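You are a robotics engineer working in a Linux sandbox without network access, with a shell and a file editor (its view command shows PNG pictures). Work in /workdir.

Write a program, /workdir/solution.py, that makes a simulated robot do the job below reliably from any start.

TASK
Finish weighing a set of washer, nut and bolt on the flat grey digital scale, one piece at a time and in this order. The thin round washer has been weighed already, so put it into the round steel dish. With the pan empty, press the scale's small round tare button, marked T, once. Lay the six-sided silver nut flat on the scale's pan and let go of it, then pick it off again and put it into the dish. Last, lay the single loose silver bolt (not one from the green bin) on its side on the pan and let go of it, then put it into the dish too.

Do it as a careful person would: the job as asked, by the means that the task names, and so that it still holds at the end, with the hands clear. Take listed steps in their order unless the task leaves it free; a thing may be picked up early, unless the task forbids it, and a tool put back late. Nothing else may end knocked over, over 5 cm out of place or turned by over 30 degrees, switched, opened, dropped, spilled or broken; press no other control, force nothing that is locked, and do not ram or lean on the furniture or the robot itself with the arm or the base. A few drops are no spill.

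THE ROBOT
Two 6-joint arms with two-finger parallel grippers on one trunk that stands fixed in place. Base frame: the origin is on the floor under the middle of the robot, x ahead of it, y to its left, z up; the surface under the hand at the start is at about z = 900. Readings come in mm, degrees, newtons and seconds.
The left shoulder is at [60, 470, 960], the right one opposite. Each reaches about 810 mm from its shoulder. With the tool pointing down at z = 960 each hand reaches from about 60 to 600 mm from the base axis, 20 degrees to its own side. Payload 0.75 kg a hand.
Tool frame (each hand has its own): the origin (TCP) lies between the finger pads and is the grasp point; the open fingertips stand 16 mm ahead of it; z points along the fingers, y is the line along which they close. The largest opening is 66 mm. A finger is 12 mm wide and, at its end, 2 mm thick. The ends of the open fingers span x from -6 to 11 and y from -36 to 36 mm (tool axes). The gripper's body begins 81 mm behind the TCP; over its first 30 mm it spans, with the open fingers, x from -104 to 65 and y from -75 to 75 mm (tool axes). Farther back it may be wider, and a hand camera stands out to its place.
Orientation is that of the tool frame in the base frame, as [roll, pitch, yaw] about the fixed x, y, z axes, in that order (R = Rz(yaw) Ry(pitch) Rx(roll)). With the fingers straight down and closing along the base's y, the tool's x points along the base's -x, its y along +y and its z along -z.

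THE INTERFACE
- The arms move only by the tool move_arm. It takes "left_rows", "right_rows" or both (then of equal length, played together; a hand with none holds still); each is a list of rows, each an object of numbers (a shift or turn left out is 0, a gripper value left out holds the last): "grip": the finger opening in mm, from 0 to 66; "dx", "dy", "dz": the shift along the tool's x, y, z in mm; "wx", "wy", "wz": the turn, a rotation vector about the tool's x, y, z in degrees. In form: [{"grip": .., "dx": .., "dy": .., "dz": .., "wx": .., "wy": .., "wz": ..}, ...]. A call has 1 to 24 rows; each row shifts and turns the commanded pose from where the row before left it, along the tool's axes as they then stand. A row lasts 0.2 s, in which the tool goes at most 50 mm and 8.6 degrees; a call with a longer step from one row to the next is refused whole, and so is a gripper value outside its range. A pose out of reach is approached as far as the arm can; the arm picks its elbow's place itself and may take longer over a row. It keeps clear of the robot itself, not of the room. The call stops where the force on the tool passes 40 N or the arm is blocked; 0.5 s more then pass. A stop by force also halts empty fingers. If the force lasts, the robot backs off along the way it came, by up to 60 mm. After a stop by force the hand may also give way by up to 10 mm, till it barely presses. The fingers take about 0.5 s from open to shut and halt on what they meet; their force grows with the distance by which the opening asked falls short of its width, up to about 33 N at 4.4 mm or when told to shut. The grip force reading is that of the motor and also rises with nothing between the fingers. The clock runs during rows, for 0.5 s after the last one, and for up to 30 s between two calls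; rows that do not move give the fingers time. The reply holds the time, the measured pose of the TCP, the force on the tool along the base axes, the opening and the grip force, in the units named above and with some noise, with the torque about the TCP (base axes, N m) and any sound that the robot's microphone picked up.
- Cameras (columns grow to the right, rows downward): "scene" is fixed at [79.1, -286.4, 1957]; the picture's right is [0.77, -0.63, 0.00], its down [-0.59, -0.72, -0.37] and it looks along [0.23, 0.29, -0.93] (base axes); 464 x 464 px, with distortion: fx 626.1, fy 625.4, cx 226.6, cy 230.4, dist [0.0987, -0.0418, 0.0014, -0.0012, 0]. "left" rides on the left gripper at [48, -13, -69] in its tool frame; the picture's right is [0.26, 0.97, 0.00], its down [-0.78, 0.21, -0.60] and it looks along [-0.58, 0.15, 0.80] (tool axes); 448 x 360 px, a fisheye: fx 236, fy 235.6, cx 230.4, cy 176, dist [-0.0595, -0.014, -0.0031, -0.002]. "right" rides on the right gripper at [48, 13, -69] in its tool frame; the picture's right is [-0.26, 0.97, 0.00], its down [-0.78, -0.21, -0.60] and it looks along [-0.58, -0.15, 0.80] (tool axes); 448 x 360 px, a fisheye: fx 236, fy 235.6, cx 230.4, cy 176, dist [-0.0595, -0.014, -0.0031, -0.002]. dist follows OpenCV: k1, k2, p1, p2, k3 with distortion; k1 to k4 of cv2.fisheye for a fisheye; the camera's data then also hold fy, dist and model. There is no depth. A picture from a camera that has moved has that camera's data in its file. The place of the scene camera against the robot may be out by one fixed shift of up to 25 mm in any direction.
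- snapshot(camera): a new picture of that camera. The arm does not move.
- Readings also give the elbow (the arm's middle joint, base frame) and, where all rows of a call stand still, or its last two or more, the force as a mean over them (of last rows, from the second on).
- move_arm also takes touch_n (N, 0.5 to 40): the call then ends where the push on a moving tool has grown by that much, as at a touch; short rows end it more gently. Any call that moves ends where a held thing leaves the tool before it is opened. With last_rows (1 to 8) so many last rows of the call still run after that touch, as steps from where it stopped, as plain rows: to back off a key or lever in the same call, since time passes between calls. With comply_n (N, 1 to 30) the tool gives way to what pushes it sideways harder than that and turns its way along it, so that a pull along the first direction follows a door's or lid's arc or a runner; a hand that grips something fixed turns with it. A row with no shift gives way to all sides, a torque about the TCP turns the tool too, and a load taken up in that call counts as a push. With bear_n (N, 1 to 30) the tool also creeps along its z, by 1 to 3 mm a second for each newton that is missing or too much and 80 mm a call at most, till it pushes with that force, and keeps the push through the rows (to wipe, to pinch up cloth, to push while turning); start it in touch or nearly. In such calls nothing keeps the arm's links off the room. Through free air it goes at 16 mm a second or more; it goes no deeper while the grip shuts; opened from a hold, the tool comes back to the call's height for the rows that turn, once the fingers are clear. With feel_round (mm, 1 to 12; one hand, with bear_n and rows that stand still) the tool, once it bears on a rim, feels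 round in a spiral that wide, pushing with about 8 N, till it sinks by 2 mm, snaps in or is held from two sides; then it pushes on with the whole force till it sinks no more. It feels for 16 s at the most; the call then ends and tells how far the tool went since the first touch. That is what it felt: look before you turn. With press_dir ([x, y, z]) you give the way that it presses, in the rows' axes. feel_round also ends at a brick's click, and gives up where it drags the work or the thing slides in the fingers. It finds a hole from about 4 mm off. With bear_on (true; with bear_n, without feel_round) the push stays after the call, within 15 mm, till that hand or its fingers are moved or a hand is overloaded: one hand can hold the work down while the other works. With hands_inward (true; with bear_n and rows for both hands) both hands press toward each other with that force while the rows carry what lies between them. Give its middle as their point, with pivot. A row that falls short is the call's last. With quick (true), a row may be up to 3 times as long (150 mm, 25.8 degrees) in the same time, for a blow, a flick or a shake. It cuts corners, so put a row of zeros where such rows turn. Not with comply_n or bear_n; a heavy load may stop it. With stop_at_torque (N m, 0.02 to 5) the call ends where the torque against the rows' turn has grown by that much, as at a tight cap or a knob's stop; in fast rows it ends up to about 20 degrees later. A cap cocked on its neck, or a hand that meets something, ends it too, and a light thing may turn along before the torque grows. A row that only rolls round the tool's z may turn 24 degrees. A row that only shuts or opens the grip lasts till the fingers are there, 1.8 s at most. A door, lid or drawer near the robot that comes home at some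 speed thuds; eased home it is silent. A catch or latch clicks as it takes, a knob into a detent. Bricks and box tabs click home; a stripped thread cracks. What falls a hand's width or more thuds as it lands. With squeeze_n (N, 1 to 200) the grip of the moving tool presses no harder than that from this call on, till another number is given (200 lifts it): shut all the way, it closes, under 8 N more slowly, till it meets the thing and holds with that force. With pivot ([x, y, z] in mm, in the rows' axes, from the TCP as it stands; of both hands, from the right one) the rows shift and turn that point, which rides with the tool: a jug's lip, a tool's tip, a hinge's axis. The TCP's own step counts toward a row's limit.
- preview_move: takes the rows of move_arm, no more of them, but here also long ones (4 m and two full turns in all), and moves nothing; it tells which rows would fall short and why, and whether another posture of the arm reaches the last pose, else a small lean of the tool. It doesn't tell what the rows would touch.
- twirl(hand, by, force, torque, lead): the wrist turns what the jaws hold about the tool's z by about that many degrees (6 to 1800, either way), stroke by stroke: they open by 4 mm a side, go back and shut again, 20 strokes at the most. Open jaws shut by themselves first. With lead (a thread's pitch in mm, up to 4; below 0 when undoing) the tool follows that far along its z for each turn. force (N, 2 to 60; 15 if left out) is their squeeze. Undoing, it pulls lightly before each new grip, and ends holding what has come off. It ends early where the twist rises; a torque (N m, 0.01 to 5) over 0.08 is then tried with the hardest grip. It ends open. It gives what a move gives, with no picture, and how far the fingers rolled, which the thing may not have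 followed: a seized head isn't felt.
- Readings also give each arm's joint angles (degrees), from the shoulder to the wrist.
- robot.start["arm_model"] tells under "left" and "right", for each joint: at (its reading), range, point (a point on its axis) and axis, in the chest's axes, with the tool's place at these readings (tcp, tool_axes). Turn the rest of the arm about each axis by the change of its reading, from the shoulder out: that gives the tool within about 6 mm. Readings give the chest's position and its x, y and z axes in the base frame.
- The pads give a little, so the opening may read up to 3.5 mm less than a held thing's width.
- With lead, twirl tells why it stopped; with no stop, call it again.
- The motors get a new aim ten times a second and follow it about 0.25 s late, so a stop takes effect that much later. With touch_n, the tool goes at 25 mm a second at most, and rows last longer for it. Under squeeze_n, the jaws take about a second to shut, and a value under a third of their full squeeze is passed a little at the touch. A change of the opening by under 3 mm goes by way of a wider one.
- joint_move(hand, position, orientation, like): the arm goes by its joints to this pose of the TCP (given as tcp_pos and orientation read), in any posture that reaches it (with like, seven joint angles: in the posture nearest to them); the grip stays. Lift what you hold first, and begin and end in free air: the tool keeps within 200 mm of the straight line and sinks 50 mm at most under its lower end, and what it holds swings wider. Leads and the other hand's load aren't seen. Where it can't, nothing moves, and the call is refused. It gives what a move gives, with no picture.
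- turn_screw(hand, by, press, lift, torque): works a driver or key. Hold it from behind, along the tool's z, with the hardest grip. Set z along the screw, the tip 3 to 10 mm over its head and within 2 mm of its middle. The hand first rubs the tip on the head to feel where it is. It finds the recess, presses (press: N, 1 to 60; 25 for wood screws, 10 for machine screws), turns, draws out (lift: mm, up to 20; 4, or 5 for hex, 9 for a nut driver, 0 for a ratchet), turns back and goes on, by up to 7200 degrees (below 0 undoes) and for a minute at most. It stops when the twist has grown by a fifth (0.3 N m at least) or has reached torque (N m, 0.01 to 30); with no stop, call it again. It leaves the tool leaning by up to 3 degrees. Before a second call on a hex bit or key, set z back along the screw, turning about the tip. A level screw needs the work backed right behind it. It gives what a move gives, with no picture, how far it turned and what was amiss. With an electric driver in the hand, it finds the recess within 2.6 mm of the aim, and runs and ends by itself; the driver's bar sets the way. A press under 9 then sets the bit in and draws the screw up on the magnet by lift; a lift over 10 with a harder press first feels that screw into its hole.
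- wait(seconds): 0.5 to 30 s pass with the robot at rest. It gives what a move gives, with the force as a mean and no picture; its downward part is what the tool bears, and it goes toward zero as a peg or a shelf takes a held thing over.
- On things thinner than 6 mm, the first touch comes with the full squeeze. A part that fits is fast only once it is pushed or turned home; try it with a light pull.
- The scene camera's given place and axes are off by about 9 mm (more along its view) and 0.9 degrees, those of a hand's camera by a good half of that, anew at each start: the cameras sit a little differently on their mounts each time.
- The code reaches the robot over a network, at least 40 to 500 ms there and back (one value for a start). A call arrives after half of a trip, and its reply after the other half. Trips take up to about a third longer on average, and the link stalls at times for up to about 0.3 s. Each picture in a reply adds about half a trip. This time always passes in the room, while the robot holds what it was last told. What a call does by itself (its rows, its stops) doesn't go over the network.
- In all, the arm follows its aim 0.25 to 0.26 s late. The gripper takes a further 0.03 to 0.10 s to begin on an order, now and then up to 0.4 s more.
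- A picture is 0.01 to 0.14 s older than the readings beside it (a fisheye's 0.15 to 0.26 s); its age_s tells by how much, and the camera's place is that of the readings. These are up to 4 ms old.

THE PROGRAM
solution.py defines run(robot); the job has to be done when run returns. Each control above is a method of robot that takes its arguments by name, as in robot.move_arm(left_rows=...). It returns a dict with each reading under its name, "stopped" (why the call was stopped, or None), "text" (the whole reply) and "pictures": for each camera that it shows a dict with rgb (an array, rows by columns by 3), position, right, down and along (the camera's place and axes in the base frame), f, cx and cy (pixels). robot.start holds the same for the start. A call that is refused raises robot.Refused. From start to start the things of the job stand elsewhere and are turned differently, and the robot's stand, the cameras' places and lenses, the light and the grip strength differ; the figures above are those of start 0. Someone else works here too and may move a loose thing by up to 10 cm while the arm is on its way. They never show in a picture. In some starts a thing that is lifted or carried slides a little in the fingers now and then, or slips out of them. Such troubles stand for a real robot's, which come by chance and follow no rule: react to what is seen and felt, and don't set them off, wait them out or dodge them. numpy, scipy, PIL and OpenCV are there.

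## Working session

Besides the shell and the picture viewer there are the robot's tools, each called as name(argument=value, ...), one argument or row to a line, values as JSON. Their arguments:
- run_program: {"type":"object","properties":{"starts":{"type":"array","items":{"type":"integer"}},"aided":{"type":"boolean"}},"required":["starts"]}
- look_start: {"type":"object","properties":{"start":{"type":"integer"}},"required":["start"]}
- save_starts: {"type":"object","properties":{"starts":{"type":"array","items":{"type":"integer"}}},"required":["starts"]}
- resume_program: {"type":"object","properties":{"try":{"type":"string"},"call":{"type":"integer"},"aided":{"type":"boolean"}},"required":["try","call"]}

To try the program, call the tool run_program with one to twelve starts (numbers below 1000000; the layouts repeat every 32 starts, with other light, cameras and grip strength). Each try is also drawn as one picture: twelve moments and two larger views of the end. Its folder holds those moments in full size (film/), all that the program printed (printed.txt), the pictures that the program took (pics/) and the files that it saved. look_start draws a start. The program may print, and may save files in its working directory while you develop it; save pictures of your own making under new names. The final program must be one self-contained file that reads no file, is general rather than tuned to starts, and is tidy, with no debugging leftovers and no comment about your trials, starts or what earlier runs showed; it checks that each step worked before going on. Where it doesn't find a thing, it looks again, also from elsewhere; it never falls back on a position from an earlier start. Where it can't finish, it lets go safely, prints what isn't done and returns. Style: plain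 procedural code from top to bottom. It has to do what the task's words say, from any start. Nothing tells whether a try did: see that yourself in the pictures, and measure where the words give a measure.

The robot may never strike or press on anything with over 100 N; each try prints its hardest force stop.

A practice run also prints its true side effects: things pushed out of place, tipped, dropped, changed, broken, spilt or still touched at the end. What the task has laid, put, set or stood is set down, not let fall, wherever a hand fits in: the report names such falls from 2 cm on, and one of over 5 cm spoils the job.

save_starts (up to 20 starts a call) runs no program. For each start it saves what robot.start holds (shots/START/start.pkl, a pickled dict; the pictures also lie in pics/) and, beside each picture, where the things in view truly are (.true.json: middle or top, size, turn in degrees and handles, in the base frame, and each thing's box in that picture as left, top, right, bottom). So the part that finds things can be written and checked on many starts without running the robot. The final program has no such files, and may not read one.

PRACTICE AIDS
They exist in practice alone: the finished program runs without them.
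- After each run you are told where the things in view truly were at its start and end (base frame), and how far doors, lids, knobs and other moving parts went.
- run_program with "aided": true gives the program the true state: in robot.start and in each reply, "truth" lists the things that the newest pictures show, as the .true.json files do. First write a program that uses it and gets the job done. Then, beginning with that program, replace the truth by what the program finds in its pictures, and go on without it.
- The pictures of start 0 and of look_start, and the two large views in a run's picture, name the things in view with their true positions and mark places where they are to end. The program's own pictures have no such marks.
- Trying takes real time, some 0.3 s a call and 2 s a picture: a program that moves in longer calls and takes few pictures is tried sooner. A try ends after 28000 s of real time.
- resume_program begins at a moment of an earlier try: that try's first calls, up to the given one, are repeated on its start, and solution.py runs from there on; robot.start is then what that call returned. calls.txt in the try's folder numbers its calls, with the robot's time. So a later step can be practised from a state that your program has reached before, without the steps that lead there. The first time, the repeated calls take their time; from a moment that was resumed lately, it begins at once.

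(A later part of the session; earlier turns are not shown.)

```bash
cd /workdir; cat src/00_head.py src/10_kin.py
```

```text
"""Finish weighing a washer, a nut and a bolt on a digital scale.

The scene camera maps the bench. Each hand camera is calibrated against its own
fingertips, and each arm against the outline of the scale. Every piece is then
homed in on with the hand camera, and every step is checked before the next.

Units are mm, degrees and newtons. The world frame is the base frame as the
scene camera shows it. A stance of a hand is [x, y, z, heading, lean]: the place
of the fingertips, and the way and the angle by which the fingers lean outward.
"""
import cv2
import numpy as np
from scipy.ndimage import correlate1d, map_coordinates, maximum_filter1d
from scipy.optimize import least_squares
from scipy.signal import fftconvolve
from scipy.spatial.transform import Rotation

UP = np.array([0.0, 0.0, 1.0])
HANDS = ("left", "right")
BENCH_Z = 900.0
WORK_MIDDLE = np.array([450.0, 0.0])

# Shapes. The scale's own y axis points from its pan to its display.
SCALE_Z = BENCH_Z + 18.0
SCALE_HALF = np.array([85.0, 110.0])
DISPLAY_AT, DISPLAY_HALF = np.array([0.0, 85.8, 0.0]), np.array([30.5, 12.5])
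BUTTON_AT, BUTTON_RADIUS = np.array([-55.0, 86.0, 3.0]), 8.6
PAN_AT, PAN_HALF = np.array([0.0, -18.0, 0.0]), np.array([73.0, 70.0])
RIM_RADIUS, RIM_Z = 58.8, BENCH_Z + 29.5
FLOOR_RADIUS, FLOOR_Z = 43.2, BENCH_Z + 4.0
CARRY_Z, CRUISE_Z = RIM_Z + 12.0, BENCH_Z + 75.0
HIGH, LOW = 55.0, 14.0
LEANS = np.arange(5.0, 46.0, 5.0)

# Per piece: the turn after which a grasp repeats, the lean and the change of lean that it bears,
# a wide and a tight opening to straddle it, the squeeze, the openings that show it is held,
# its height, and its footprint as discs [along its axis, radius].
PIECES = {
    "washer": dict(period=0, lean=22, tilt=12, straddle=(40, 31), squeeze=10, held=(18.5, 25.5), height=3.0,
                   discs=[[0, 12]]),
    "nut": dict(period=60, lean=32, tilt=3, straddle=(34, 23), squeeze=14, held=(12.5, 20.0), height=8.0,
                discs=[[0, 9]]),
    "bolt": dict(period=180, lean=36, tilt=6, straddle=(28, 17), squeeze=30, held=(6.0, 11.5), height=17.0,
                 discs=[[24, 10], [12, 5], [0, 5], [-12, 5], [-24, 5]]),
}

# Joints: give in degrees per N m, sag in degrees per metre of overhang, and friction
# in N m when turning forward and back. The shoulder's grows with each mm of reach.
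GIVE = np.array([0.36, 0.36, 0.21, 0.5, 0.65, 0.0])
SAG = np.array([0.0, 3.2, 7.6, 0.0, 0.0, 0.0])
FRICTION = np.array([[-0.35, -0.66, -1.3, -0.1, -0.35, 0.0], [0.35, 1.05, 1.8, 0.1, 0.35, 0.0]])
FRICTION_PER_REACH = np.array([-0.0024, 0.0048])
JOINT_ERROR = np.array([1.5, 1.0, 1.2, 3.0, 2.5, 3.5, 25.0, 25.0, 12.0])
WRIST_TO_TOOL = np.array([[0.0, 0.0, 1.0], [0.0, 1.0, 0.0], [-1.0, 0.0, 0.0]])

# The gripper as balls [x, y, z, radius] in tool axes; a finger's y is from its pad.
FINGER_BALLS = np.array([[3, 0, 11, 4], [3, 1, 0, 8], [3, 3, -14, 12], [4, 7, -32, 18], [4, 14, -55, 24]], float)
BODY_BALLS = np.array([[0, -52, -102, 32], [0, 0, -102, 34], [0, 52, -102, 32], [50, 0, -78, 22],
                       [-45, 0, -112, 24], [-84, 0, -112, 32], [-100, 0, -135, 34],
                       [0, 0, -150, 42], [0, 0, -200, 48]], float)


class Trouble(Exception):
    """A step that could not be done."""


class Slip(Trouble):
    """A held piece has left the fingers."""


# ---------------------------------------------------------------- geometry

def turn(axis, degrees):
    """Rotation matrices about the x, y or z axis."""
    a = np.radians(np.asarray(degrees, float))
    i, j = (axis + 1) % 3, (axis + 2) % 3
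    R = np.zeros(a.shape + (3, 3))
    R[..., axis, axis] = 1
    R[..., i, i] = R[..., j, j] = np.cos(a)
    R[..., j, i], R[..., i, j] = np.sin(a), -np.sin(a)
    return R


def spin(degrees):
    """Rotation matrix of a rotation vector."""
    return Rotation.from_rotvec(degrees, degrees=True).as_matrix()


def wrap(degrees, period=360.0):
    return (degrees + period / 2) % period - period / 2


def way(degrees):
    """Level unit vectors with these headings."""
    return turn(2, degrees)[..., 0]


def apart(a, b):
    """Level distance."""
    return np.linalg.norm((np.asarray(a)[..., :2] - np.asarray(b)[..., :2]), axis=-1)


def grid(*axes):
    return np.stack(np.meshgrid(*axes, indexing="ij"), -1).reshape(-1, len(axes)).astype(float)


def on_scale(scale, points):
    """World places of points given in the scale's own axes."""
    return points @ turn(2, scale[2]).T + [scale[0], scale[1], SCALE_Z]


def beyond_scale(scale, points, middle=(0.0, 0.0), half=SCALE_HALF):
    """Level distance outside the scale, or a rectangle on it; below 0 inside."""
    own = (points[..., :2] - scale[:2]) @ turn(2, scale[2])[:2, :2]
    over = np.abs(own - middle[:2]) - half
    return np.linalg.norm(np.maximum(over, 0), axis=-1) + np.minimum(over.max(-1), 0)


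def ground(cell, points):
    """Height of what a thing at these places lies on."""
    z = np.where(beyond_scale(cell["scale"], points) < 0, SCALE_Z, BENCH_Z)
    return np.where(apart(points, cell["dish"]) < RIM_RADIUS - 6, FLOOR_Z, z)


# ---------------------------------------------------------------- kinematics

def forward(arm, q):
    """Tool pose for joint angles: waist, shoulder, elbow and the three of the wrist."""
    upper = turn(2, q[..., 0]) @ turn(1, q[..., 1])
    fore = upper @ turn(1, q[..., 2])
    R = fore @ turn(0, q[..., 3]) @ turn(1, q[..., 4]) @ turn(0, q[..., 5]) @ WRIST_TO_TOOL
    a, b, c = arm["links"]
    return arm["shoulder"] + a * upper[..., 0] + b * fore[..., 0] + c * R[..., 2], R


def inverse(arm, p, R):
    """Joint angles for a tool pose; out of reach, the elbow comes out straight."""
    a, b, c = arm["links"]
    w = p - c * R[..., 2] - arm["shoulder"]
    d = np.linalg.norm(w, axis=-1)
    elbow = np.arccos(np.clip((d * d - a * a - b * b) / (2 * a * b), -1, 1))
    rise = np.arcsin(w[..., 2] / d) + np.arctan2(b * np.sin(elbow), a + b * np.cos(elbow))
    q0, q1, q2 = np.degrees([np.arctan2(w[..., 1], w[..., 0]), -rise, elbow])
    W = np.swapaxes(turn(2, q0) @ turn(1, q1 + q2), -1, -2) @ R @ WRIST_TO_TOOL.T
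    wrist = np.degrees([np.arctan2(W[..., 1, 0], -W[..., 2, 0]), np.arccos(np.clip(W[..., 0, 0], -1, 1)),
                        np.arctan2(W[..., 0, 1], W[..., 0, 2])])
    return np.stack([q0, q1, q2, *wrist], -1)


def true_pose(arm, q, error=None):
    """Where the tool really is when the motors read q."""
    error = arm["error"] if error is None else error
    p, R = forward(arm, q + error[:6])
    return p + error[6:], R


def tip_offset(stance):
    """From the TCP to the point under the grasp, level with the lowest fingertip corner."""
    heading, lean = stance[..., 3], stance[..., 4]
    R = turn(2, heading) @ turn(1, 180 - lean)
    ahead = 4.8 * np.clip(1 - lean / 38, 0.1, 1)
    return R @ [8.1, 0.0, 16.0] + way(heading) * ahead[..., None], R


def stance_pose(stance):
    offset, R = tip_offset(stance)
    return stance[..., :3] - offset, R


def stance_joints(arm, stance):
    p, R = stance_pose(stance)
    return inverse(arm, p - arm["error"][6:], R) - arm["error"][:6]


def eased(arm, stances, bend):
    """The stances, drawn toward the shoulder as far as it takes to keep the elbow bent by that much."""
    a, b, c = arm["links"]
    p, R = stance_pose(stances)
    wrist = p - arm["error"][6:] - c * R[..., 2] - arm["shoulder"]
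    farthest = np.sqrt(a * a + b * b + 2 * a * b * np.cos(np.radians(bend)) - wrist[..., 2:] ** 2)
    drawn = np.array(stances, float)
    drawn[..., :2] -= wrist[..., :2] * np.maximum(1 - farthest / apart(wrist, 0 * UP)[..., None], 0)
    return drawn


def stance_now(arm):
    p, R = true_pose(arm, arm["q"])
    heading = np.degrees(np.arctan2(-R[0, 1], R[1, 1]))
    stance = np.r_[p, heading, np.degrees(np.arctan2(R[:, 2] @ way(heading), -R[2, 2]))]
    stance[:3] += tip_offset(stance)[0]
    return stance


def under_hand(cell, arm):
    """The pose [x, y, z, yaw] of a piece that lies straight under the grasp."""
    here = stance_now(arm)
    return np.r_[here[:2], ground(cell, here), here[3]]


def outward(arm, points):
    """Heading from the shoulder to these places."""
    d = points[..., :2] - arm["shoulder"][:2]
    return np.degrees(np.arctan2(d[..., 1], d[..., 0]))


def joint_levers(arm, q):
    """Each joint's axis, and the wrist's and the fingertips' motion per radian in metres."""
    upper = turn(2, q[0]) @ turn(1, q[1])
    fore = upper @ turn(1, q[2])
    R = forward(arm, q)[1]
    a, b, c = arm["links"]
    elbow = a * upper[:, 0]
    wrist = elbow + b * fore[:, 0]
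    axes = np.array([UP, upper[:, 1], upper[:, 1], fore[:, 0], (fore @ turn(0, q[3]))[:, 1], R[:, 2]])
    pivots = np.array([0 * UP, 0 * UP, elbow, wrist, wrist, wrist])
    return axes, np.cross(axes, wrist - pivots) / 1000, np.cross(axes, wrist + (c + 16) * R[:, 2] - pivots) / 1000


def read(arm, reply):
    """Take over an arm's readings. The force reading tells how hard each motor pulls."""
    hand = arm["hand"]
    R = Rotation.from_euler("xyz", reply[hand + "_orientation"], degrees=True).as_matrix()
    arm["q"] = inverse(arm, np.array(reply[hand + "_tcp_pos"], float), R)
    arm["opening"], arm["elbow"] = reply[hand + "_opening"], reply[hand + "_elbow"]
    axes, at_wrist, _ = joint_levers(arm, arm["q"])
    force = reply.get(hand + "_mean force", reply[hand + "_ft_force"])
    arm["torque"] = np.r_[at_wrist[:3] @ force, axes[3:] @ reply[hand + "_moment"]]


def make_arm(start, hand):
    model = start["arm_model"][hand]
    points = np.array(list(model["point"]) + [model["tcp"]]) + start["chest position"]
    arm = dict(hand=hand, shoulder=points[1], links=np.linalg.norm(np.diff(points[[1, 3, 5, 7]], axis=0), axis=1),
               error=np.zeros(9), sightings=[], holds=None, parked=False)
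    read(arm, start)
    p, R = forward(arm, arm["q"])
    place, axes = camera_pose(start["pictures"][hand])
    arm["mount"] = R.T @ (place - p), R.T @ axes
    return arm


# ---------------------------------------------------------------- motion

def holding(arm, name):
    low, high = PIECES[name]["held"]
    return low < arm["opening"] < high


def play(cell, arm, rows, **options):
    """Play rows, ending with still ones that settle the arm and average the force."""
    rows = rows + [{"dx": 0.0}] * 2
    for first in range(0, len(rows), 24):
        reply = cell["robot"].move_arm(**{arm["hand"] + "_rows": rows[first:first + 24]}, **options)
        cell["clicks"] += "click" in str(reply.get("heard"))
        read(arm, cell["robot"].wait(seconds=1.0) if reply["stopped"] else reply)
        if arm["holds"] and not holding(arm, arm["holds"]):
            name, arm["holds"] = arm["holds"], None
            cell["pieces"][name] = under_hand(cell, arm)
            raise Slip("the %s slipped from the fingers" % name)
        if reply["stopped"]:
            raise Trouble("the %s hand was stopped (%s)" % (arm["hand"], reply["stopped"]))


def follow(cell, arm, stances, press=0.0, grip=None):
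    """Go through the stances, a row each, pushing down by `press` at the last.

    The joints are soft and stick, so each is aimed beyond its goal by what its
    friction, the arm's weight and the push will take.
    """
    q, torque = arm["q"], arm["torque"]
    aims = [q - GIVE * torque]
    for goal in stance_joints(arm, eased(arm, stances, 24.0)):
        friction = FRICTION.copy()
        friction[:, 1] += FRICTION_PER_REACH * apart(forward(arm, goal)[0], arm["shoulder"])
        moved = np.abs(goal - q) > 0.06
        torque = np.where(moved, np.where(goal > q, friction[0], friction[1]), np.clip(torque, *friction))
        q = np.where(moved, goal, q)
        aims.append(q - GIVE * torque)
    if press:
        torque[1] = friction[0, 1]
        push = joint_levers(arm, q)[2][:, 2] * press
        aims += [q - GIVE * (torque + share * push) for share in (0.0, 0.5, 1.0)]
    p, R = forward(arm, np.array([aim + SAG * joint_levers(arm, aim)[1][:, 2] for aim in aims]))
    rows = []
    for i in range(len(aims) - 1):
        twist = Rotation.from_matrix(R[i].T @ R[i + 1]).as_rotvec(degrees=True)
        count = int(max(np.linalg.norm(p[i + 1] - p[i]) / 49, np.linalg.norm(twist) / 8.4)) + 1
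        for k in range(count):
            shift = (p[i + 1] - p[i]) @ R[i] @ spin(twist * k / count)
            rows.append(dict(zip(("dx", "dy", "dz", "wx", "wy", "wz"), (np.r_[shift, twist] / count).tolist())))
    if grip is not None:
        rows[0]["grip"] = float(grip)
    arm["parked"] = False
    play(cell, arm, rows)


def between(arm, a, b, shares):
    """Stances on the line from a to b, turning the way that spares the wrist."""
    ends = np.array([a, b], float)
    ends[:, 3] = wrap(ends[:, 3] - outward(arm, ends))
    path = ends[0] + np.asarray(shares)[:, None] * (ends[1] - ends[0])
    path[:, 3] += outward(arm, path)
    return path


def line(arm, a, b, pace):
    """Rows' stances from a to b, `pace` mm a row at most, starting and ending gently."""
    samples = between(arm, a, b, np.linspace(0, 1, 9))
    swing = np.abs(wrap(np.diff(samples[:, 3:], axis=0))).sum(0)
    count = int(1.6 * max(np.linalg.norm(b[:3] - a[:3]) / pace, np.linalg.norm(swing) / 7.0)) + 1
    t = np.arange(1, count + 1) / count
    return between(arm, a, b, t - 0.6 * np.sin(2 * np.pi * t) / (2 * np.pi))


def glide(cell, arm, *stops, pace=30.0, **options):
    """Move along straight lines through the stops."""
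    stops = [stance_now(arm), *stops]
    follow(cell, arm, np.vstack([line(arm, a, b, pace) for a, b in zip(stops, stops[1:])]), **options)
    if np.linalg.norm(stance_now(arm)[:3] - stops[-1][:3]) > 45:
        raise Trouble("the %s hand fell short of its goal" % arm["hand"])


def settle(cell, arm, stance, within=1.5):
    """Correct the stance until the readings agree with it."""
    for _ in range(3):
        if np.linalg.norm(stance_now(arm)[:3] - stance[:3]) < within:
            break
        glide(cell, arm, stance, pace=8.0)


def raised(stance, by):
    return stance + by * np.eye(5)[2]


def lifted(stance):
    """The stance at the height at which pieces are carried."""
    return np.where(np.arange(5) == 2, CARRY_Z, stance)


def backed(stance, by):
    """The stance `by` higher, and drawn back so that the hand camera keeps the place in view."""
    back = np.array(stance, float)
    back[..., :3] += by * (UP - 0.6 * np.tan(np.radians(stance[..., 4:])) * way(stance[..., 3]))
    return back
```

```bash
cd /workdir; cat src/20_cam.py
```

```text
# ---------------------------------------------------------------- cameras

def camera_pose(picture):
    u, _, vt = np.linalg.svd(np.array([picture["right"], picture["down"], picture["along"]], float).T)
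    return np.array(picture["position"], float), u @ vt


def pixels(lens, q):
    """Pixels of points given in the camera's axes."""
    k = lens["dist"]
    if lens["model"] == "fisheye":
        r = np.hypot(q[..., 0], q[..., 1]) + 1e-9
        angle = np.arctan2(r, q[..., 2])
        bent = np.where(angle < 1.3, angle * np.polyval([*k[3::-1], 1.0], angle ** 2), 9.0)
        x, y = q[..., 0] * bent / r, q[..., 1] * bent / r
    else:
        a, b = q[..., 0] / q[..., 2], q[..., 1] / q[..., 2]
        r2 = a * a + b * b
        gain = np.polyval([k[4], k[1], k[0], 1.0], np.minimum(r2, 0.8))
        x = a * gain + 2 * k[2] * a * b + k[3] * (r2 + 2 * a * a)
        y = b * gain + k[2] * (r2 + 2 * b * b) + 2 * k[3] * a * b
    return np.stack([lens["cx"] + lens["f"] * x, lens["cy"] + lens["fy"] * y], -1)


def project(view, points):
    return pixels(view["lens"], (points - view["place"]) @ view["axes"])


def sample(image, uv, outside=0.0):
    return map_coordinates(image, [uv[..., 1], uv[..., 0]], order=1, cval=outside)


def blur(image, sigma):
    return cv2.GaussianBlur(image, (0, 0), sigma)


def slope(image):
    """The gradient as a complex number: along the columns + i along the rows."""
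    return (cv2.Sobel(image, -1, 1, 0) + 1j * cv2.Sobel(image, -1, 0, 1)) / 8


def sharpness(view):
    """The strength of edges in a view, less that of soft shadows."""
    return np.maximum(np.abs(slope(view["light"])) - 0.9 * np.abs(slope(blur(view["light"], 2.5))), 0)


def brush(radius):
    return cv2.getStructuringElement(cv2.MORPH_ELLIPSE, (2 * int(radius) + 1,) * 2)


def make_view(picture, place, axes):
    """A picture with its camera. `tint` tells the greenish bench from grey things, also in shadow."""
    rgb = blur(picture["rgb"].astype(np.float32), 0.6) + 4
    grey = rgb.mean(2)
    seen = np.ones(grey.shape, np.float32)
    lens = {key: picture[key] for key in ("f", "fy", "cx", "cy", "dist", "model")}
    if lens["model"] == "fisheye":
        rows, columns = np.indices(grey.shape)
        seen[np.hypot(columns - lens["cx"], rows - lens["cy"]) > 0.93 * lens["f"]] = 0
    return dict(lens=lens, place=place, axes=axes, seen=seen, light=np.log(grey + 16),
                tint=np.log(rgb[..., 1] / rgb[..., 0]),
                has_tint=((grey > 40) & (rgb[..., 1] < 256)).astype(np.float32))


def hand_camera(arm, q, error=None):
    p, R = true_pose(arm, q, error)
    return dict(place=p + R @ arm["mount"][0], axes=R @ arm["mount"][1])


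def hand_view(cell, arm):
    """A new picture of the hand camera, with the fingers masked out."""
    picture = cell["robot"].snapshot(camera=arm["hand"])["pictures"][arm["hand"]]
    view = make_view(picture, **hand_camera(arm, arm["q"]))
    mask_fingers(arm, view)
    return view


def scene_view(cell):
    """A new picture of the scene camera, with the arms masked out."""
    picture = cell["robot"].snapshot(camera="scene")["pictures"]["scene"]
    view = make_view(picture, *cell["overhead"])
    for arm in cell["arms"]:
        p, R = true_pose(arm, arm["q"])
        chain = np.array([arm["shoulder"], arm["elbow"], p - arm["links"][2] * R[:, 2], p + R @ [-70, 0, -110], p])
        width = 90 * view["lens"]["f"] / np.linalg.norm(chain[2] - view["place"])
        cv2.polylines(view["seen"], [np.round(project(view, chain)).astype(np.int32)], False, 0.0, int(width))
    return view


def mask_fingers(arm, view):
    corners = np.array([[9, -0.8, 17], [-2.4, -0.8, 17], [9, 2.6, 17], [13.5, 12, -4], [-10, 1, -4], [13.5, 0, -4],
                        [26, 34, -30], [26, 2, -30], [-20, 3, -30], [30, 50, -55], [30, 2, -55], [-30, 5, -58]])
    for side in (1, -1):
        points = (corners + [0, arm["opening"] / 2, 0]) * [1, side, 1]
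        for part in (points[:6], points[3:9], points[6:]):
            uv = pixels(view["lens"], (part - arm["mount"][0]) @ arm["mount"][1])
            cv2.fillConvexPoly(view["seen"], cv2.convexHull(np.round(uv).astype(np.int32)), 0.0)


def trace_edges(uv, normal, reach, step_image, usable=None):
    """Along each normal, find the strongest rise of the image within `reach` pixels."""
    steps = np.arange(-reach - 3, reach + 3.01, 0.5)
    along = np.c_[-normal[:, 1], normal[:, 0]]
    spots = (uv[:, None, None] + steps[:, None, None] * normal[:, None, None]
             + np.array([-1.2, 0.0, 1.2])[:, None] * along[:, None, None])
    kernel = np.arange(-6, 7) * np.exp(-np.arange(-6, 7) ** 2 / 10.0)
    rise = correlate1d(sample(step_image, spots).mean(2), kernel / kernel[7:].sum(), axis=1)
    rise[:, :6] = rise[:, -6:] = -9
    if usable is not None:
        rise[maximum_filter1d((sample(usable, spots) < 0.99).any(2), 9, axis=1)] = -9
    best = np.clip(np.argmax(rise - 0.2 * (steps / reach) ** 2, 1), 1, len(steps) - 2)
    before, peak, after = (rise[np.arange(len(uv)), best + k] for k in (-1, 0, 1))
    offset = steps[best] + 0.5 * np.clip(0.5 * (before - after) / (before - 2 * peak + after - 1e-9), -1, 1)
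    return uv + normal * offset[:, None], np.where(np.minimum(before, after) > -5, peak, 0)


def edge_normals(view, points, tangents):
    """Pixels of edge points, and the unit normals to the right of their tangents."""
    uv = project(view, points)
    along = project(view, points + 0.3 * tangents) - uv
    along /= np.linalg.norm(along, axis=1)[:, None] + 1e-9
    return uv, np.c_[-along[:, 1], along[:, 0]]


def finger_outline(opening):
    """Points and tangents of the two fingertips' silhouettes, in tool axes."""
    edges = [([12.15, 10.42, -4], [8.09, 1.97, 16], np.linspace(0, 0.88, 10)),
             ([8.09, 0.12, 16], [-1.48, -0.07, 15.7], np.linspace(0.25, 0.75, 6)),
             ([-1.48, -0.07, 15.7], [-8.68, 1.93, -4], np.linspace(0.15, 1, 10))]
    points = np.vstack([a + np.outer(t, np.subtract(b, a)) for a, b, t in edges]) + [0, opening / 2, 0]
    tangents = np.vstack([np.tile(np.subtract(b, a) / 20, (len(t), 1)) for a, b, t in edges])
    return np.vstack([points, points * [1, -1, 1]]), np.vstack([tangents, tangents * [-1, 1, -1]])


def calibrate_mount(arm, views):
    """Find where the camera sits on the hand from the open fingertips, dark on a light ground."""
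    light = np.max([view["light"] for view in views], axis=0)
    points, tangents = finger_outline(66.0)
    mount = dict(lens=views[0]["lens"], place=arm["mount"][0], axes=arm["mount"][1])
    shifts = grid(np.arange(-18, 18.1, 0.75), np.arange(-18, 18.1, 0.75), np.arange(-21, 21.1, 1.5))
    normal = edge_normals(mount, points, tangents)[1]
    uv = project(mount, points - shifts[:, None])
    contrast = np.clip(sample(light, uv + 2 * normal) - sample(light, uv - 2 * normal), -0.2, 0.6).mean(1)
    guess = np.r_[shifts[contrast.argmax()], 0, 0, 0]

    def moved(x):
        return dict(mount, place=mount["place"] + x[:3], axes=spin(x[3:]) @ mount["axes"])

    grey = np.exp(light) / 60
    for reach in (4, 2):
        uv, normal = edge_normals(moved(guess), points, tangents)
        found, strength = trace_edges(uv, normal, reach, grey)
        fit = least_squares(lambda x: np.r_[((project(moved(x), points) - found) * normal).sum(1) * (strength > 0.25),
                                            x / [40, 40, 40, 1, 1, 1]], guess, loss="soft_l1", f_scale=0.3)
        guess = fit.x
    if np.sum((strength > 0.25) & (np.abs(fit.fun[:-6]) < 0.7)) < 0.6 * len(points):
        return False
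    arm["mount"] = moved(guess)["place"], moved(guess)["axes"]
    return True


# ---------------------------------------------------------------- matching on a level plane

def circle(radius, z=0.0, count=32):
    """Points and counter-clockwise tangents."""
    angles = np.arange(count) * 360.0 / count
    return radius * way(angles) + z * UP, way(angles + 90)


def rectangle(half, corner, spacing):
    points, tangents = [], []
    for quarter in range(4):
        a, b = half if quarter % 2 == 0 else half[::-1]
        end = b - max(corner, 2.5)
        side = np.linspace(-end, end, int(2 * end / spacing) + 1)
        bend = np.linspace(0, 90, int(corner * 1.57 / spacing) + 2)[1:-1]
        places = np.vstack([np.c_[0 * side + a, side, 0 * side], [a - corner, b - corner, 0] + corner * way(bend)])
        points.append(places @ turn(2, 90 * quarter).T)
        tangents.append(way(np.r_[0 * side, bend] + 90 * (quarter + 1)))
    return np.vstack(points), np.vstack(tangents)


def level_map(view, middle, half, step):
    """A grid of places round `middle` (x down the rows, y along the columns) and their pixels."""
    counts = np.ceil(np.broadcast_to(half, 2) / step)
    x, y = np.meshgrid(*[np.arange(-n, n + 1) * step for n in counts], indexing="ij")
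    places = np.stack([x, y, 0 * x], -1) + middle
    return places, project(view, places)


def correlate(field, offsets, values, step):
    """For every cell, the mean over the offsets (x, y in mm) of field * conjugate(value)."""
    cells = offsets[:, 1::-1] / step
    half = int(np.abs(cells).max()) + 2
    kernel = np.zeros((2 * half + 1, 2 * half + 1), complex)
    low = np.floor(cells).astype(int)
    for corner in ((0, 0), (0, 1), (1, 0), (1, 1)):
        share = np.prod(1 - np.abs(low + corner - cells), axis=1)
        column, row = (half - low - corner).T
        np.add.at(kernel, (row, column), share * np.conj(values))
    return fftconvolve(field, kernel / len(offsets), mode="same").real


def peak(score):
    return np.unravel_index(np.argmax(score), score.shape)


# ---------------------------------------------------------------- the scale

def scale_outline(eye):
    """Edges of the scale as seen from `eye`, in its own axes, with the greener or lighter side to the right.

    The third result marks the button's edge, which shows in light rather than in tint.
    """
    body, display = rectangle(SCALE_HALF, 21.5, 5), rectangle(DISPLAY_HALF, 0, 3)
    button = circle(BUTTON_RADIUS, count=16)
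    near_side = (np.cross(body[1], UP) * (eye - body[0])).sum(1) > 0
    body[0][:, 2] = np.where(near_side, -4.4, -1.4)
    points = np.vstack([body[0], display[0] + DISPLAY_AT, button[0] + BUTTON_AT * [1, 1, 0.25]])
    return points, np.vstack([body[1], -display[1], button[1]]), np.arange(len(points)) >= len(points) - 16


def seek_scale(view, middle, half, yaws, step=4.0):
    """Best match of the scale's outline and display: its score and [x, y, yaw]."""
    places, uv = level_map(view, np.r_[middle[:2], SCALE_Z], np.add(half, 140), step)
    usable = (sample(view["seen"] * view["has_tint"], uv) > 0.99).astype(np.float32)
    tint = blur(sample(blur(view["tint"], 1.0), uv) * usable, 0.8) / (blur(usable, 0.8) + 1e-3)
    edge = slope(tint) * cv2.erode(usable, np.ones((3, 3)))
    field = edge / np.hypot(np.abs(edge), 0.012)
    points, tangents, button = scale_outline(np.zeros(3))
    best = -1.0, None
    for yaw in yaws:
        R = turn(2, yaw)
        normal = np.cross(tangents[~button], UP) @ R.T
        score = correlate(field, points[~button] @ R.T, normal[:, 1] + 1j * normal[:, 0], step)
        if score.max() > best[0]:
            best = score.max(), np.r_[places[peak(score)][:2], yaw]
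    return best


def fit_scale(view, scale, slack, reaches):
    """Fit the scale's edges by moving the camera and the scale.

    slack: how far the camera may shift and turn, and the scale may shift and turn.
    Returns the corrected view, the scale, and the edges that agree.
    """
    slack = np.repeat(slack, [3, 3, 2, 1])

    def moved(x):
        x = x * slack
        return dict(view, place=view["place"] + x[:3], axes=spin(x[3:6]) @ view["axes"]), scale + x[6:]

    def misfit(x):
        camera, stand = moved(x)
        return np.r_[((project(camera, on_scale(stand, points)) - found) * normal).sum(1) * clear, x]

    guess = np.zeros(9)
    for reach in reaches:
        camera, stand = moved(guess)
        R = turn(2, stand[2])
        points, tangents, button = scale_outline((camera["place"] - on_scale(stand, 0 * UP)) @ R)
        uv, normal = edge_normals(camera, on_scale(stand, points), tangents @ R.T)
        found, strength = trace_edges(uv, normal, reach, view["tint"] / 0.07, view["seen"] * view["has_tint"])
        found[button], strength[button] = trace_edges(uv[button], normal[button], reach, view["light"] / 0.7,
                                                      view["seen"])
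        clear = (strength > 0.3) & (strength < 2.0)
        fit = least_squares(misfit, guess, loss="cauchy", f_scale=max(reach / 5, 0.5))
        guess = fit.x
    camera, stand = moved(guess)
    good = clear & (np.abs(fit.fun[:-9]) < 1.0)
    return camera, stand, dict(lens=view["lens"], points=on_scale(stand, points[good]), uv=found[good],
                               normal=normal[good])


def learn_arm(arm, q, edges):
    """Add a sighting of the scale, and fit the joints' offsets and the arm's shift to all sightings."""
    arm["sightings"].append(dict(edges, q=q))

    def misfit(x):
        parts = []
        for age, s in enumerate(reversed(arm["sightings"])):
            view = dict(hand_camera(arm, s["q"], x * JOINT_ERROR), lens=s["lens"])
            parts.append(((project(view, s["points"]) - s["uv"]) * s["normal"]).sum(1) * (0.12 + 0.2 * 0.6 ** age))
        return np.concatenate(parts + [x])

    arm["error"] = least_squares(misfit, arm["error"] / JOINT_ERROR).x * JOINT_ERROR


def first_sighting(cell, view):
    """Edges of the scale in the view of an arm whose errors are still unknown."""
    scale, trials = cell["scale"], []
    for tilt in grid(np.arange(-7, 7.1, 3.5), np.arange(-7, 7.1, 3.5), [0]):
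        tilted = dict(view, axes=spin(tilt) @ view["axes"])
        score, seen_at = seek_scale(tilted, scale, 70, scale[2] + np.arange(-12, 12.1, 3))
        R = turn(2, scale[2] - seen_at[2])
        place = R @ (view["place"] - on_scale(seen_at, 0 * UP)) + on_scale(scale, 0 * UP)
        trials.append((score, dict(view, place=place, axes=R @ tilted["axes"])))
    trials.sort(key=lambda trial: -trial[0])
    fits = [fit_scale(trial, scale, [15, 4, 0, 0], (12, 8, 4, 2))[2] for _, trial in trials[:3]]
    return max(fits, key=lambda edges: len(edges["uv"]))


def calibrate_joints(cell, arm, shots):
    """Fit an arm's errors to its views of the scale, starting from each in turn. Tells whether three agree."""
    for first, q in shots:
        learn_arm(arm, q, first_sighting(cell, dict(first, **hand_camera(arm, q))))
        for slack, reaches in (([8, 2, 0, 0], (12, 8, 4, 2)), ([3, 1, 0, 0], (4, 2))):
            arm["sightings"] = arm["sightings"][-1:]
            for view, q in shots:
                edges = fit_scale(dict(view, **hand_camera(arm, q)), cell["scale"], slack, reaches)[2]
                if len(edges["uv"]) >= 80:
                    learn_arm(arm, q, edges)
        if len(arm["sightings"]) >= 4:
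            return True
        arm["sightings"], arm["error"] = [], np.zeros(9)
    return False


def look(cell, arm):
    """A hand view. Where it shows the scale as expected, it also refines the arm's calibration;
    where it clearly shows the scale in another place, that place is taken over."""
    view = hand_view(cell, arm)
    camera, _, edges = fit_scale(view, cell["scale"], [3, 1, 0, 0], (6, 3, 2))
    view["scale edges"] = len(edges["uv"]) * (np.linalg.norm(camera["place"] - view["place"]) < 6)
    if view["scale edges"] >= 70:
        learn_arm(arm, arm["q"], edges)
        view.update(hand_camera(arm, arm["q"]))
    elif beyond_scale(cell["scale"], stance_now(arm)) < 0:
        guess = seek_scale(view, cell["scale"], 20, cell["scale"][2] + np.arange(-45, 46, 3))[1]
        _, scale, edges = fit_scale(view, guess, [1, 0.3, 10, 5], (8, 4, 2))
        if len(edges["uv"]) >= max(60, 2 * view["scale edges"]):
            cell["scale"], view["scale edges"] = scale, len(edges["uv"])
    return view
```

```bash
cd /workdir; cat src/30_see.py src/35_clutter.py
```

```text
# ---------------------------------------------------------------- finding the pieces and the dish

def rim_edges(sides, radius, z, face, crease, parts=1):
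    """Samples of the edge round one end of a prism whose end faces along `face` * z.

    A row holds a point, the edge's run there, the normals of the two faces that
    meet, and how much the edge counts where both faces are in sight.
    """
    normal = way(np.repeat(np.arange(sides) * 360.0 / sides + 90, parts))
    run = np.cross(UP, normal) * 2 * abs(radius) * np.tan(np.pi / sides) / parts
    points = radius * normal + run * np.tile(np.arange(parts) - (parts - 1) / 2, sides)[:, None] + z * UP
    return np.c_[points, run, normal, 0 * normal + face * UP, np.full(len(run), crease)]


def side_edges(sides, radius, low, high, crease, parts):
    """Samples of the edges along a prism, in the same form."""
    angles = np.repeat(np.arange(sides) * 360.0 / sides + 90, parts)
    heights = np.tile(low + (np.arange(parts) + 0.5) * (high - low) / parts, sides)
    points = radius / np.cos(np.pi / sides) * way(angles + 180 / sides) + heights[:, None] * UP
    return np.c_[points, 0 * points + (high - low) / parts * UP, way(angles), way(angles + 360 / sides),
                 np.full(len(points), crease)]


def make_shape(first, second, period, step, border, disc=None, thread=None, R=np.eye(3), lift=0.0):
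    """A thing's looks: two groups of edges that must both show, turned by R and lifted.

    period: the turn after which it looks the same; step: the spacing of a search for it;
    border: points on the plain ground round it; disc: [middle, normal, radius] of a
    part that hides what is behind it, or of a hole to look through if the radius is below 0;
    thread: points on a part that glints.
    """
    edges = np.vstack(first + second)
    edges[:, :12] = (edges[:, :12].reshape(-1, 3) @ R.T).reshape(-1, 12)
    edges[:, 2] += lift
    return dict(edges=edges, group=np.arange(len(edges)) >= len(np.vstack(first)), period=period, step=step,
                border=border, disc=disc, thread=thread)


SHAPES = {
    "washer": make_shape([rim_edges(20, 11.9, 2.8, 1, 0.6), rim_edges(20, 11.9, 0.5, -1, 0)],
                         [rim_edges(14, -5.6, 2.8, 1, 1)], 0, 2.5, circle(19, 1.0, 16)[0]),
    "nut": make_shape([rim_edges(6, 8.4, 7.6, 1, 0.6, 3), rim_edges(6, 8.4, 0.4, -1, 0, 3),
                       side_edges(6, 8.4, 1, 7, 0.3, 2)],
                      [rim_edges(12, -4.2, 8, 1, 1)], 60, 2.5, circle(19, 4.0, 16)[0]),
    "bolt": make_shape([rim_edges(6, 8.5, 28.7, 1, 0.6, 2), rim_edges(6, 8.5, 23.4, -1, 0.6, 2),
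                        side_edges(6, 8.5, 23.4, 28.7, 0.3, 1)],
                       [side_edges(10, 4.5, -29, 22, 0, 6), rim_edges(10, 4.5, -29, -1, 0.6)], 360, 3.5,
                       rectangle((46, 20), 12, 9)[0] + 7 * UP, (np.array([26.0, 0, 9.3]), way(0.0), 9.0),
                       grid(np.arange(-26, 19, 4), [-2, 0, 2], [6.5]), turn(1, 87.2) @ turn(2, 90), 8.1),
    "dish": make_shape([rim_edges(48, RIM_RADIUS, RIM_Z - BENCH_Z, 1, 1)], [rim_edges(32, -FLOOR_RADIUS, 3.0, 1, 0.7)],
                       0, 4.0, circle(RIM_RADIUS + 30, 15.0, 16)[0], ((RIM_Z - BENCH_Z) * UP, UP, -RIM_RADIUS)),
}


def edge_field(view, spread):
    """Layers: the doubled angle of sharp edges (so that light on dark and dark on light look alike) as
    two components, their strength, where the picture counts, and where it glints."""
    power = sharpness(view) ** 2
    strength = power / (0.5 * power + 0.5 * blur(power, 2.0) + 0.014 ** 2)
    doubled = 2 * np.angle(slope(view["light"]))
    shine = blur(cv2.morphologyEx(view["light"], cv2.MORPH_TOPHAT, brush(5)), 1.0)
    layers = np.dstack([strength * np.cos(doubled), strength * np.sin(doubled), strength, np.ones_like(power),
                        0.8 * shine / (shine + 0.15) + 0.45 * strength])
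    return blur(layers.astype(np.float32) * cv2.erode(view["seen"], np.ones((3, 3)))[..., None], spread)


def placed(poses, points):
    """World places of points given in the axes of each pose [x, y, z, yaw]."""
    return poses[:, None, :3] + points @ turn(2, -poses[:, 3])


def match(view, field, shape, poses):
    """How well a shape at each pose fits the picture's edges, with plain ground round it.

    Edges that run in the shape's main direction count for less, so that a straight line doesn't pass for it.
    """
    edges, R = shape["edges"], turn(2, poses[:, 3])
    sight = (view["place"] - poses[:, :3])[:, None] @ R - edges[:, :3]
    facing = (sight * edges[:, 6:9]).sum(-1) > 0, (sight * edges[:, 9:12]).sum(-1) > 0
    weight = np.where(facing[0] != facing[1], 1.0, facing[0] * edges[:, 12])
    if shape["disc"] is not None:
        middle, normal, radius = shape["disc"]
        depth = (middle - edges[:, :3]) @ normal
        share = depth / (sight @ normal + 1e-9)
        off = np.linalg.norm(edges[:, :3] + share[..., None] * sight - middle, axis=-1)
        weight[(share > 0.001) & (np.sign(radius) * off < radius) & (np.abs(depth) > 4)] = 0
    row, column = np.nonzero(weight)
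    points = poses[row, :3] + np.einsum("nij,nj->ni", R[row], edges[column, :3])
    uv = project(view, points)
    run = (project(view, points + 0.1 * np.einsum("nij,nj->ni", R[row], edges[column, 3:6])) - uv) @ [1, 1j]
    weight = weight[row, column] * (np.abs(run) + 1e-6)
    across = -np.exp(2j * np.angle(run))
    bias = np.bincount(row, weight * across.real) - 1j * np.bincount(row, weight * across.imag)
    weight *= np.exp(-1.8 * (across * bias[row]).real / np.bincount(row, weight)[row])
    fit = sample(field[..., 0], uv) * across.real + sample(field[..., 1], uv) * across.imag
    total, seen, fit = (np.bincount(2 * row + shape["group"][column], weight * value, 2 * len(poses)).reshape(-1, 2)
                        for value in (1.0, sample(field[..., 3], uv), fit))
    groups = fit / (np.maximum(seen, 0.75 * total) + 1e-6)
    border = sample(field[..., 2], project(view, placed(poses, shape["border"])), 0.3).mean(1)
    score = groups @ [0.6, 0.4] - 0.2 * np.ptp(groups, axis=1) - 0.6 * border
    if shape["thread"] is None:
        return score
    return 0.7 * (score + sample(field[..., 4], project(view, placed(poses, shape["thread"]))).mean(1)) - 0.17


def turned(places, period):
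    """Poses at each place, every 15 degrees of the period."""
    turns = np.arange(0, max(period, 1), 15.0)
    return np.c_[np.repeat(places, len(turns), axis=0), np.tile(turns, len(places))]


def best_apart(poses, scores, count, gap, twist=360.0):
    """Indices of the best poses that differ by more than the gap or the twist, the best first."""
    kept, left = [], np.argsort(-scores)
    while len(kept) < count and len(left):
        kept.append(left[0])
        alike = (apart(poses[left], poses[left[0]]) < gap) & (np.abs(wrap(poses[left, 3] - poses[left[0], 3])) < twist)
        left = left[~alike]
    return kept


def seek_shape(view, name, places):
    """The best matches of a thing's edges near these places, as (score, pose), the best first."""
    shape, step = SHAPES[name], SHAPES[name]["step"]
    if not len(places):
        return []
    size = np.median(np.linalg.norm(places - view["place"], axis=1)) / view["lens"]["f"]
    coarse, fine = edge_field(view, np.clip(0.4 * step / size, 0.6, 4.0)), edge_field(view, 0.6)
    if name in PIECES:
        edginess = sample(blur(fine[..., 2], 5.0 / size), project(view, places + PIECES[name]["height"] / 2 * UP))
        places = places[edginess >= min(0.1, edginess.max())]
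    poses = turned(places, shape["period"])
    scores = np.concatenate([match(view, coarse, shape, poses[k:k + 2000]) for k in range(0, len(poses), 2000)])
    nudges = step * grid([0, -1, 1], [0, -1, 1], [0], [0, -3, 3] if shape["period"] else [0])
    for count, gap, stride in ((80, 1.2, 0.4), (40, 1.2, 0.3), (12, 3, 0.25), (8, 3, 0.2), (6, 3, 0.1), (6, 3, 0.1)):
        trials = poses[best_apart(poses, scores, count, gap * step, 5 * gap * step), None] + stride * nudges
        fits = match(view, fine, shape, trials.reshape(-1, 4)).reshape(len(trials), -1)
        poses, scores = trials[np.arange(len(trials)), fits.argmax(1)], fits.max(1)
    return [(scores[k], poses[k]) for k in best_apart(poses, scores, 4, 30.0)]


def seek_speck(cell, view, name, places):
    """The same for the nut or the bolt in the scene picture, where they are too small to show their edges.

    There the nut is a shiny speck with a dark hole and the bolt a shiny bar, each alone on the open bench.
    """
    light = view["light"]
    opened, closed = (cv2.morphologyEx(light, kind, brush(4)) for kind in (cv2.MORPH_OPEN, cv2.MORPH_CLOSE))
    busy, shiny = (contrast / (contrast + 0.3) for contrast in (closed - opened, light - opened))
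    rough = blur(busy + 2 * np.clip(bench_level(cell, view, "light") - 0.7 - light, 0, 0.5), 1.0)
    uv = project(view, places + 6 * UP)
    poses = turned(places[(sample(busy, uv) > 0.3) & (sample(blur(rough, 10), uv) < 0.65)], 180 * (name == "bolt"))

    def at(image, points):
        return sample(image, project(view, placed(poses, points)), 0.5)

    def taken(points):
        return ((beyond_scale(cell["scale"], points) < 10) | (apart(points, cell["dish"]) < RIM_RADIUS + 10)
                | (points[..., 0] < cell["front"] + 12))

    if name == "bolt":
        body = grid(np.arange(-24, 25, 6), [-1.5, 1.5], [7])
        scores = 0.7 * at(shiny, body).mean(1) - at(blur(busy, 2), grid([-42, 42], [0], [7])).min(1)
    else:
        body, top = circle(4, 6, 8)[0], circle(6.3, 8, 12)[0]
        hole = np.sort(at(light, top), axis=1)[:, 2] - at(light, 8 * UP[None])[:, 0]
        scores = 0.7 * at(shiny, top).mean(1) + 0.4 * np.clip(hole, -0.5, 0.6)
    border = np.vstack([SHAPES[name]["border"], SHAPES[name]["border"] * [1.4, 1.4, 1.0]])
    scores += at(busy, body).mean(1) - 0.7 * at(busy, body).std(1) - 0.35 * taken(placed(poses, body)).mean(1)
    scores -= np.where(taken(placed(poses, border)), 0.2, at(rough, border)).mean(1)
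    scores -= 0.3 * sum(apart(poses, pose) < 45 for other, pose in cell["pieces"].items() if other != name)
    scores -= 0.015 * depth_in_equipment(cell, poses[:, :3]) + 0.002 * np.maximum(poses[:, 0] - cell["scale"][0], 0)
    return [(scores[k], poses[k]) for k in best_apart(poses, scores, 4, 35.0)]


def open_places(cell, view, name, middle, reach):
    """A grid of places round `middle` that a view shows well and that nothing else is known to take up."""
    scale, step = cell["scale"], SHAPES[name]["step"]
    span = np.arange(-np.ceil(reach / step), np.ceil(reach / step) + 1) * step
    places = grid(span + middle[0], span + middle[1], [BENCH_Z])
    places = places[(apart(places, middle) <= reach) & (places[:, 0] > cell["front"])
                    & (apart(places, view["place"]) < 3.2 * (view["place"][2] - BENCH_Z))]
    places = places[sample(view["seen"], project(view, places + 12 * UP)) > 0.5]
    if name == "dish":
        return places[beyond_scale(scale, places) > FLOOR_RADIUS - 10]
    places[:, 2] = ground(cell, places)
    sight = view["place"] - places
    seen_on = places + sight * np.maximum(SCALE_Z - PIECES[name]["height"] - places[:, 2:], 0) / sight[:, 2:]
    free = (depth_in_equipment(cell, places) < 14) & ((places[:, 2] == SCALE_Z) | (beyond_scale(scale, seen_on) > 0))
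    free &= apart(places, on_scale(scale, BUTTON_AT)) > 15
    free &= beyond_scale(scale, places, DISPLAY_AT, DISPLAY_HALF) > (18 if name == "bolt" else 3)
    for other, pose in cell["pieces"].items():
        if other != name:
            middles, radii = footprint(other, pose)
            free &= (apart(places[:, None], middles) > radii + 3).all(1)
    return places[free]


def find(cell, view, name, near, reach):
    """A thing's pose in a hand view, or None.

    Close to where it is expected, weaker evidence will do; the more so if its place is known within a short reach.
    """
    best, found, trust = 0.38, None, 0.16 if reach < 50 else 0.06
    for radius in (16.0, reach):
        for score, pose in seek_shape(view, name, open_places(cell, view, name, near, radius)):
            score += trust * np.clip((35 - apart(pose, near)) / 20, 0, 1)
            score -= 0.04 * sum(apart(pose, failed) < 12 for failed in cell["failed"])
            if score > best:
                best, found = score, pose
        if best > 0.44 + trust:
            break
    return found


def sight_from_afar(cell, view, name, middle, reach):
    """Likely poses of a thing in a scene view, as (score, pose), the best first."""
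    places = open_places(cell, view, name, middle, reach)
    return seek_speck(cell, view, name, places) if name in ("nut", "bolt") else seek_shape(view, name, places)


# ---------------------------------------------------------------- the rest of the bench

def bench_level(cell, view, layer):
    """What a layer of the scene view reads on the bench round the scale."""
    return np.median(sample(view[layer], project(view, on_scale(cell["scale"], rectangle(SCALE_HALF + 25, 30, 10)[0]))))


def bench_front(cell, view):
    """The x of the bench's front edge, where the scene view takes on the bench's tint or its glare."""
    alike = np.where(view["has_tint"], blur(view["tint"], 1.0) > bench_level(cell, view, "tint") - 0.04,
                     view["light"] > 5.0)
    places, uv = level_map(view, np.r_[cell["scale"][0] - 220, cell["scale"][1], BENCH_Z], (110, 360), 3.0)
    votes = sample((0.25 - alike) * view["seen"], uv).sum(1)
    return places[np.cumsum(votes).argmax(), 0, 0]


def map_equipment(cell, view):
    """Note where the scene view shows other equipment: broad patches of sharp edges and what hangs on them."""
    size = np.linalg.norm(on_scale(cell["scale"], 0 * UP) - view["place"]) / view["lens"]["f"]
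    sharp = ((sharpness(view) > 0.02) * view["seen"]).astype(np.uint8)
    for outline in (on_scale(cell["scale"], rectangle(SCALE_HALF + 18, 30, 10)[0]),
                    cell["dish"] + circle(RIM_RADIUS + 25)[0]):
        cv2.fillConvexPoly(sharp, cv2.convexHull(np.round(project(view, outline)).astype(np.int32)), 0)
    _, labels, stats, _ = cv2.connectedComponentsWithStats(sharp)
    sharp[stats[labels, cv2.CC_STAT_AREA] < 12] = 0
    joined = cv2.morphologyEx(sharp, cv2.MORPH_CLOSE, brush(26 / size))
    broad = cv2.morphologyEx(joined, cv2.MORPH_OPEN, brush(30 / size))
    labels = cv2.connectedComponents(joined)[1]
    free = ~np.isin(labels, labels[broad > 0]) | (sharp == 0)
    cell["equipment"] = dict(view, depth=cv2.distanceTransform(broad, cv2.DIST_L2, 3) * size,
                             room=cv2.distanceTransform(free.astype(np.uint8), cv2.DIST_L2, 3))


def depth_in_equipment(cell, places):
    """How far places lie within the other equipment, which stands beside the scale and all behind it."""
    view, ahead = cell["equipment"], places[:, 0] - cell["scale"][0]
    depth = np.maximum(sample(view["depth"], project(view, places + 10 * UP)), ahead - SCALE_HALF[0] + 14)
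    return depth * (ahead > -SCALE_HALF[0] / 2) * (beyond_scale(cell["scale"], places) > 0)


def equipment_cost(cell, spots, radii):
    """Cost of balls that, seen from above, overlap other equipment or the unseen beyond the picture.

    Heights are unknown, so the cost is mild; it counts from the scale's near edge on, as the work is in front.
    """
    view, spots = cell["equipment"], np.minimum(spots, [np.inf, np.inf, BENCH_Z + 110])
    uv, corner = project(view, spots), np.array(view["room"].shape[::-1]) - 1
    size = (spots - view["place"]) @ view["axes"][:, 2] / view["lens"]["f"]
    to_equipment = sample(view["room"], np.clip(uv, 0, corner)) * size - radii
    to_border = np.minimum(uv, corner - uv).min(-1) * size - radii
    cost = 3.0 * np.clip(1 - to_equipment / 20, 0, 2) ** 2 + 0.7 * np.clip(-to_border / 20, 0, 2) ** 2
    return (cost * np.clip((spots[..., 0] - cell["scale"][0]) / SCALE_HALF[0] + 0.8, 0, 1)).sum(-1)
```

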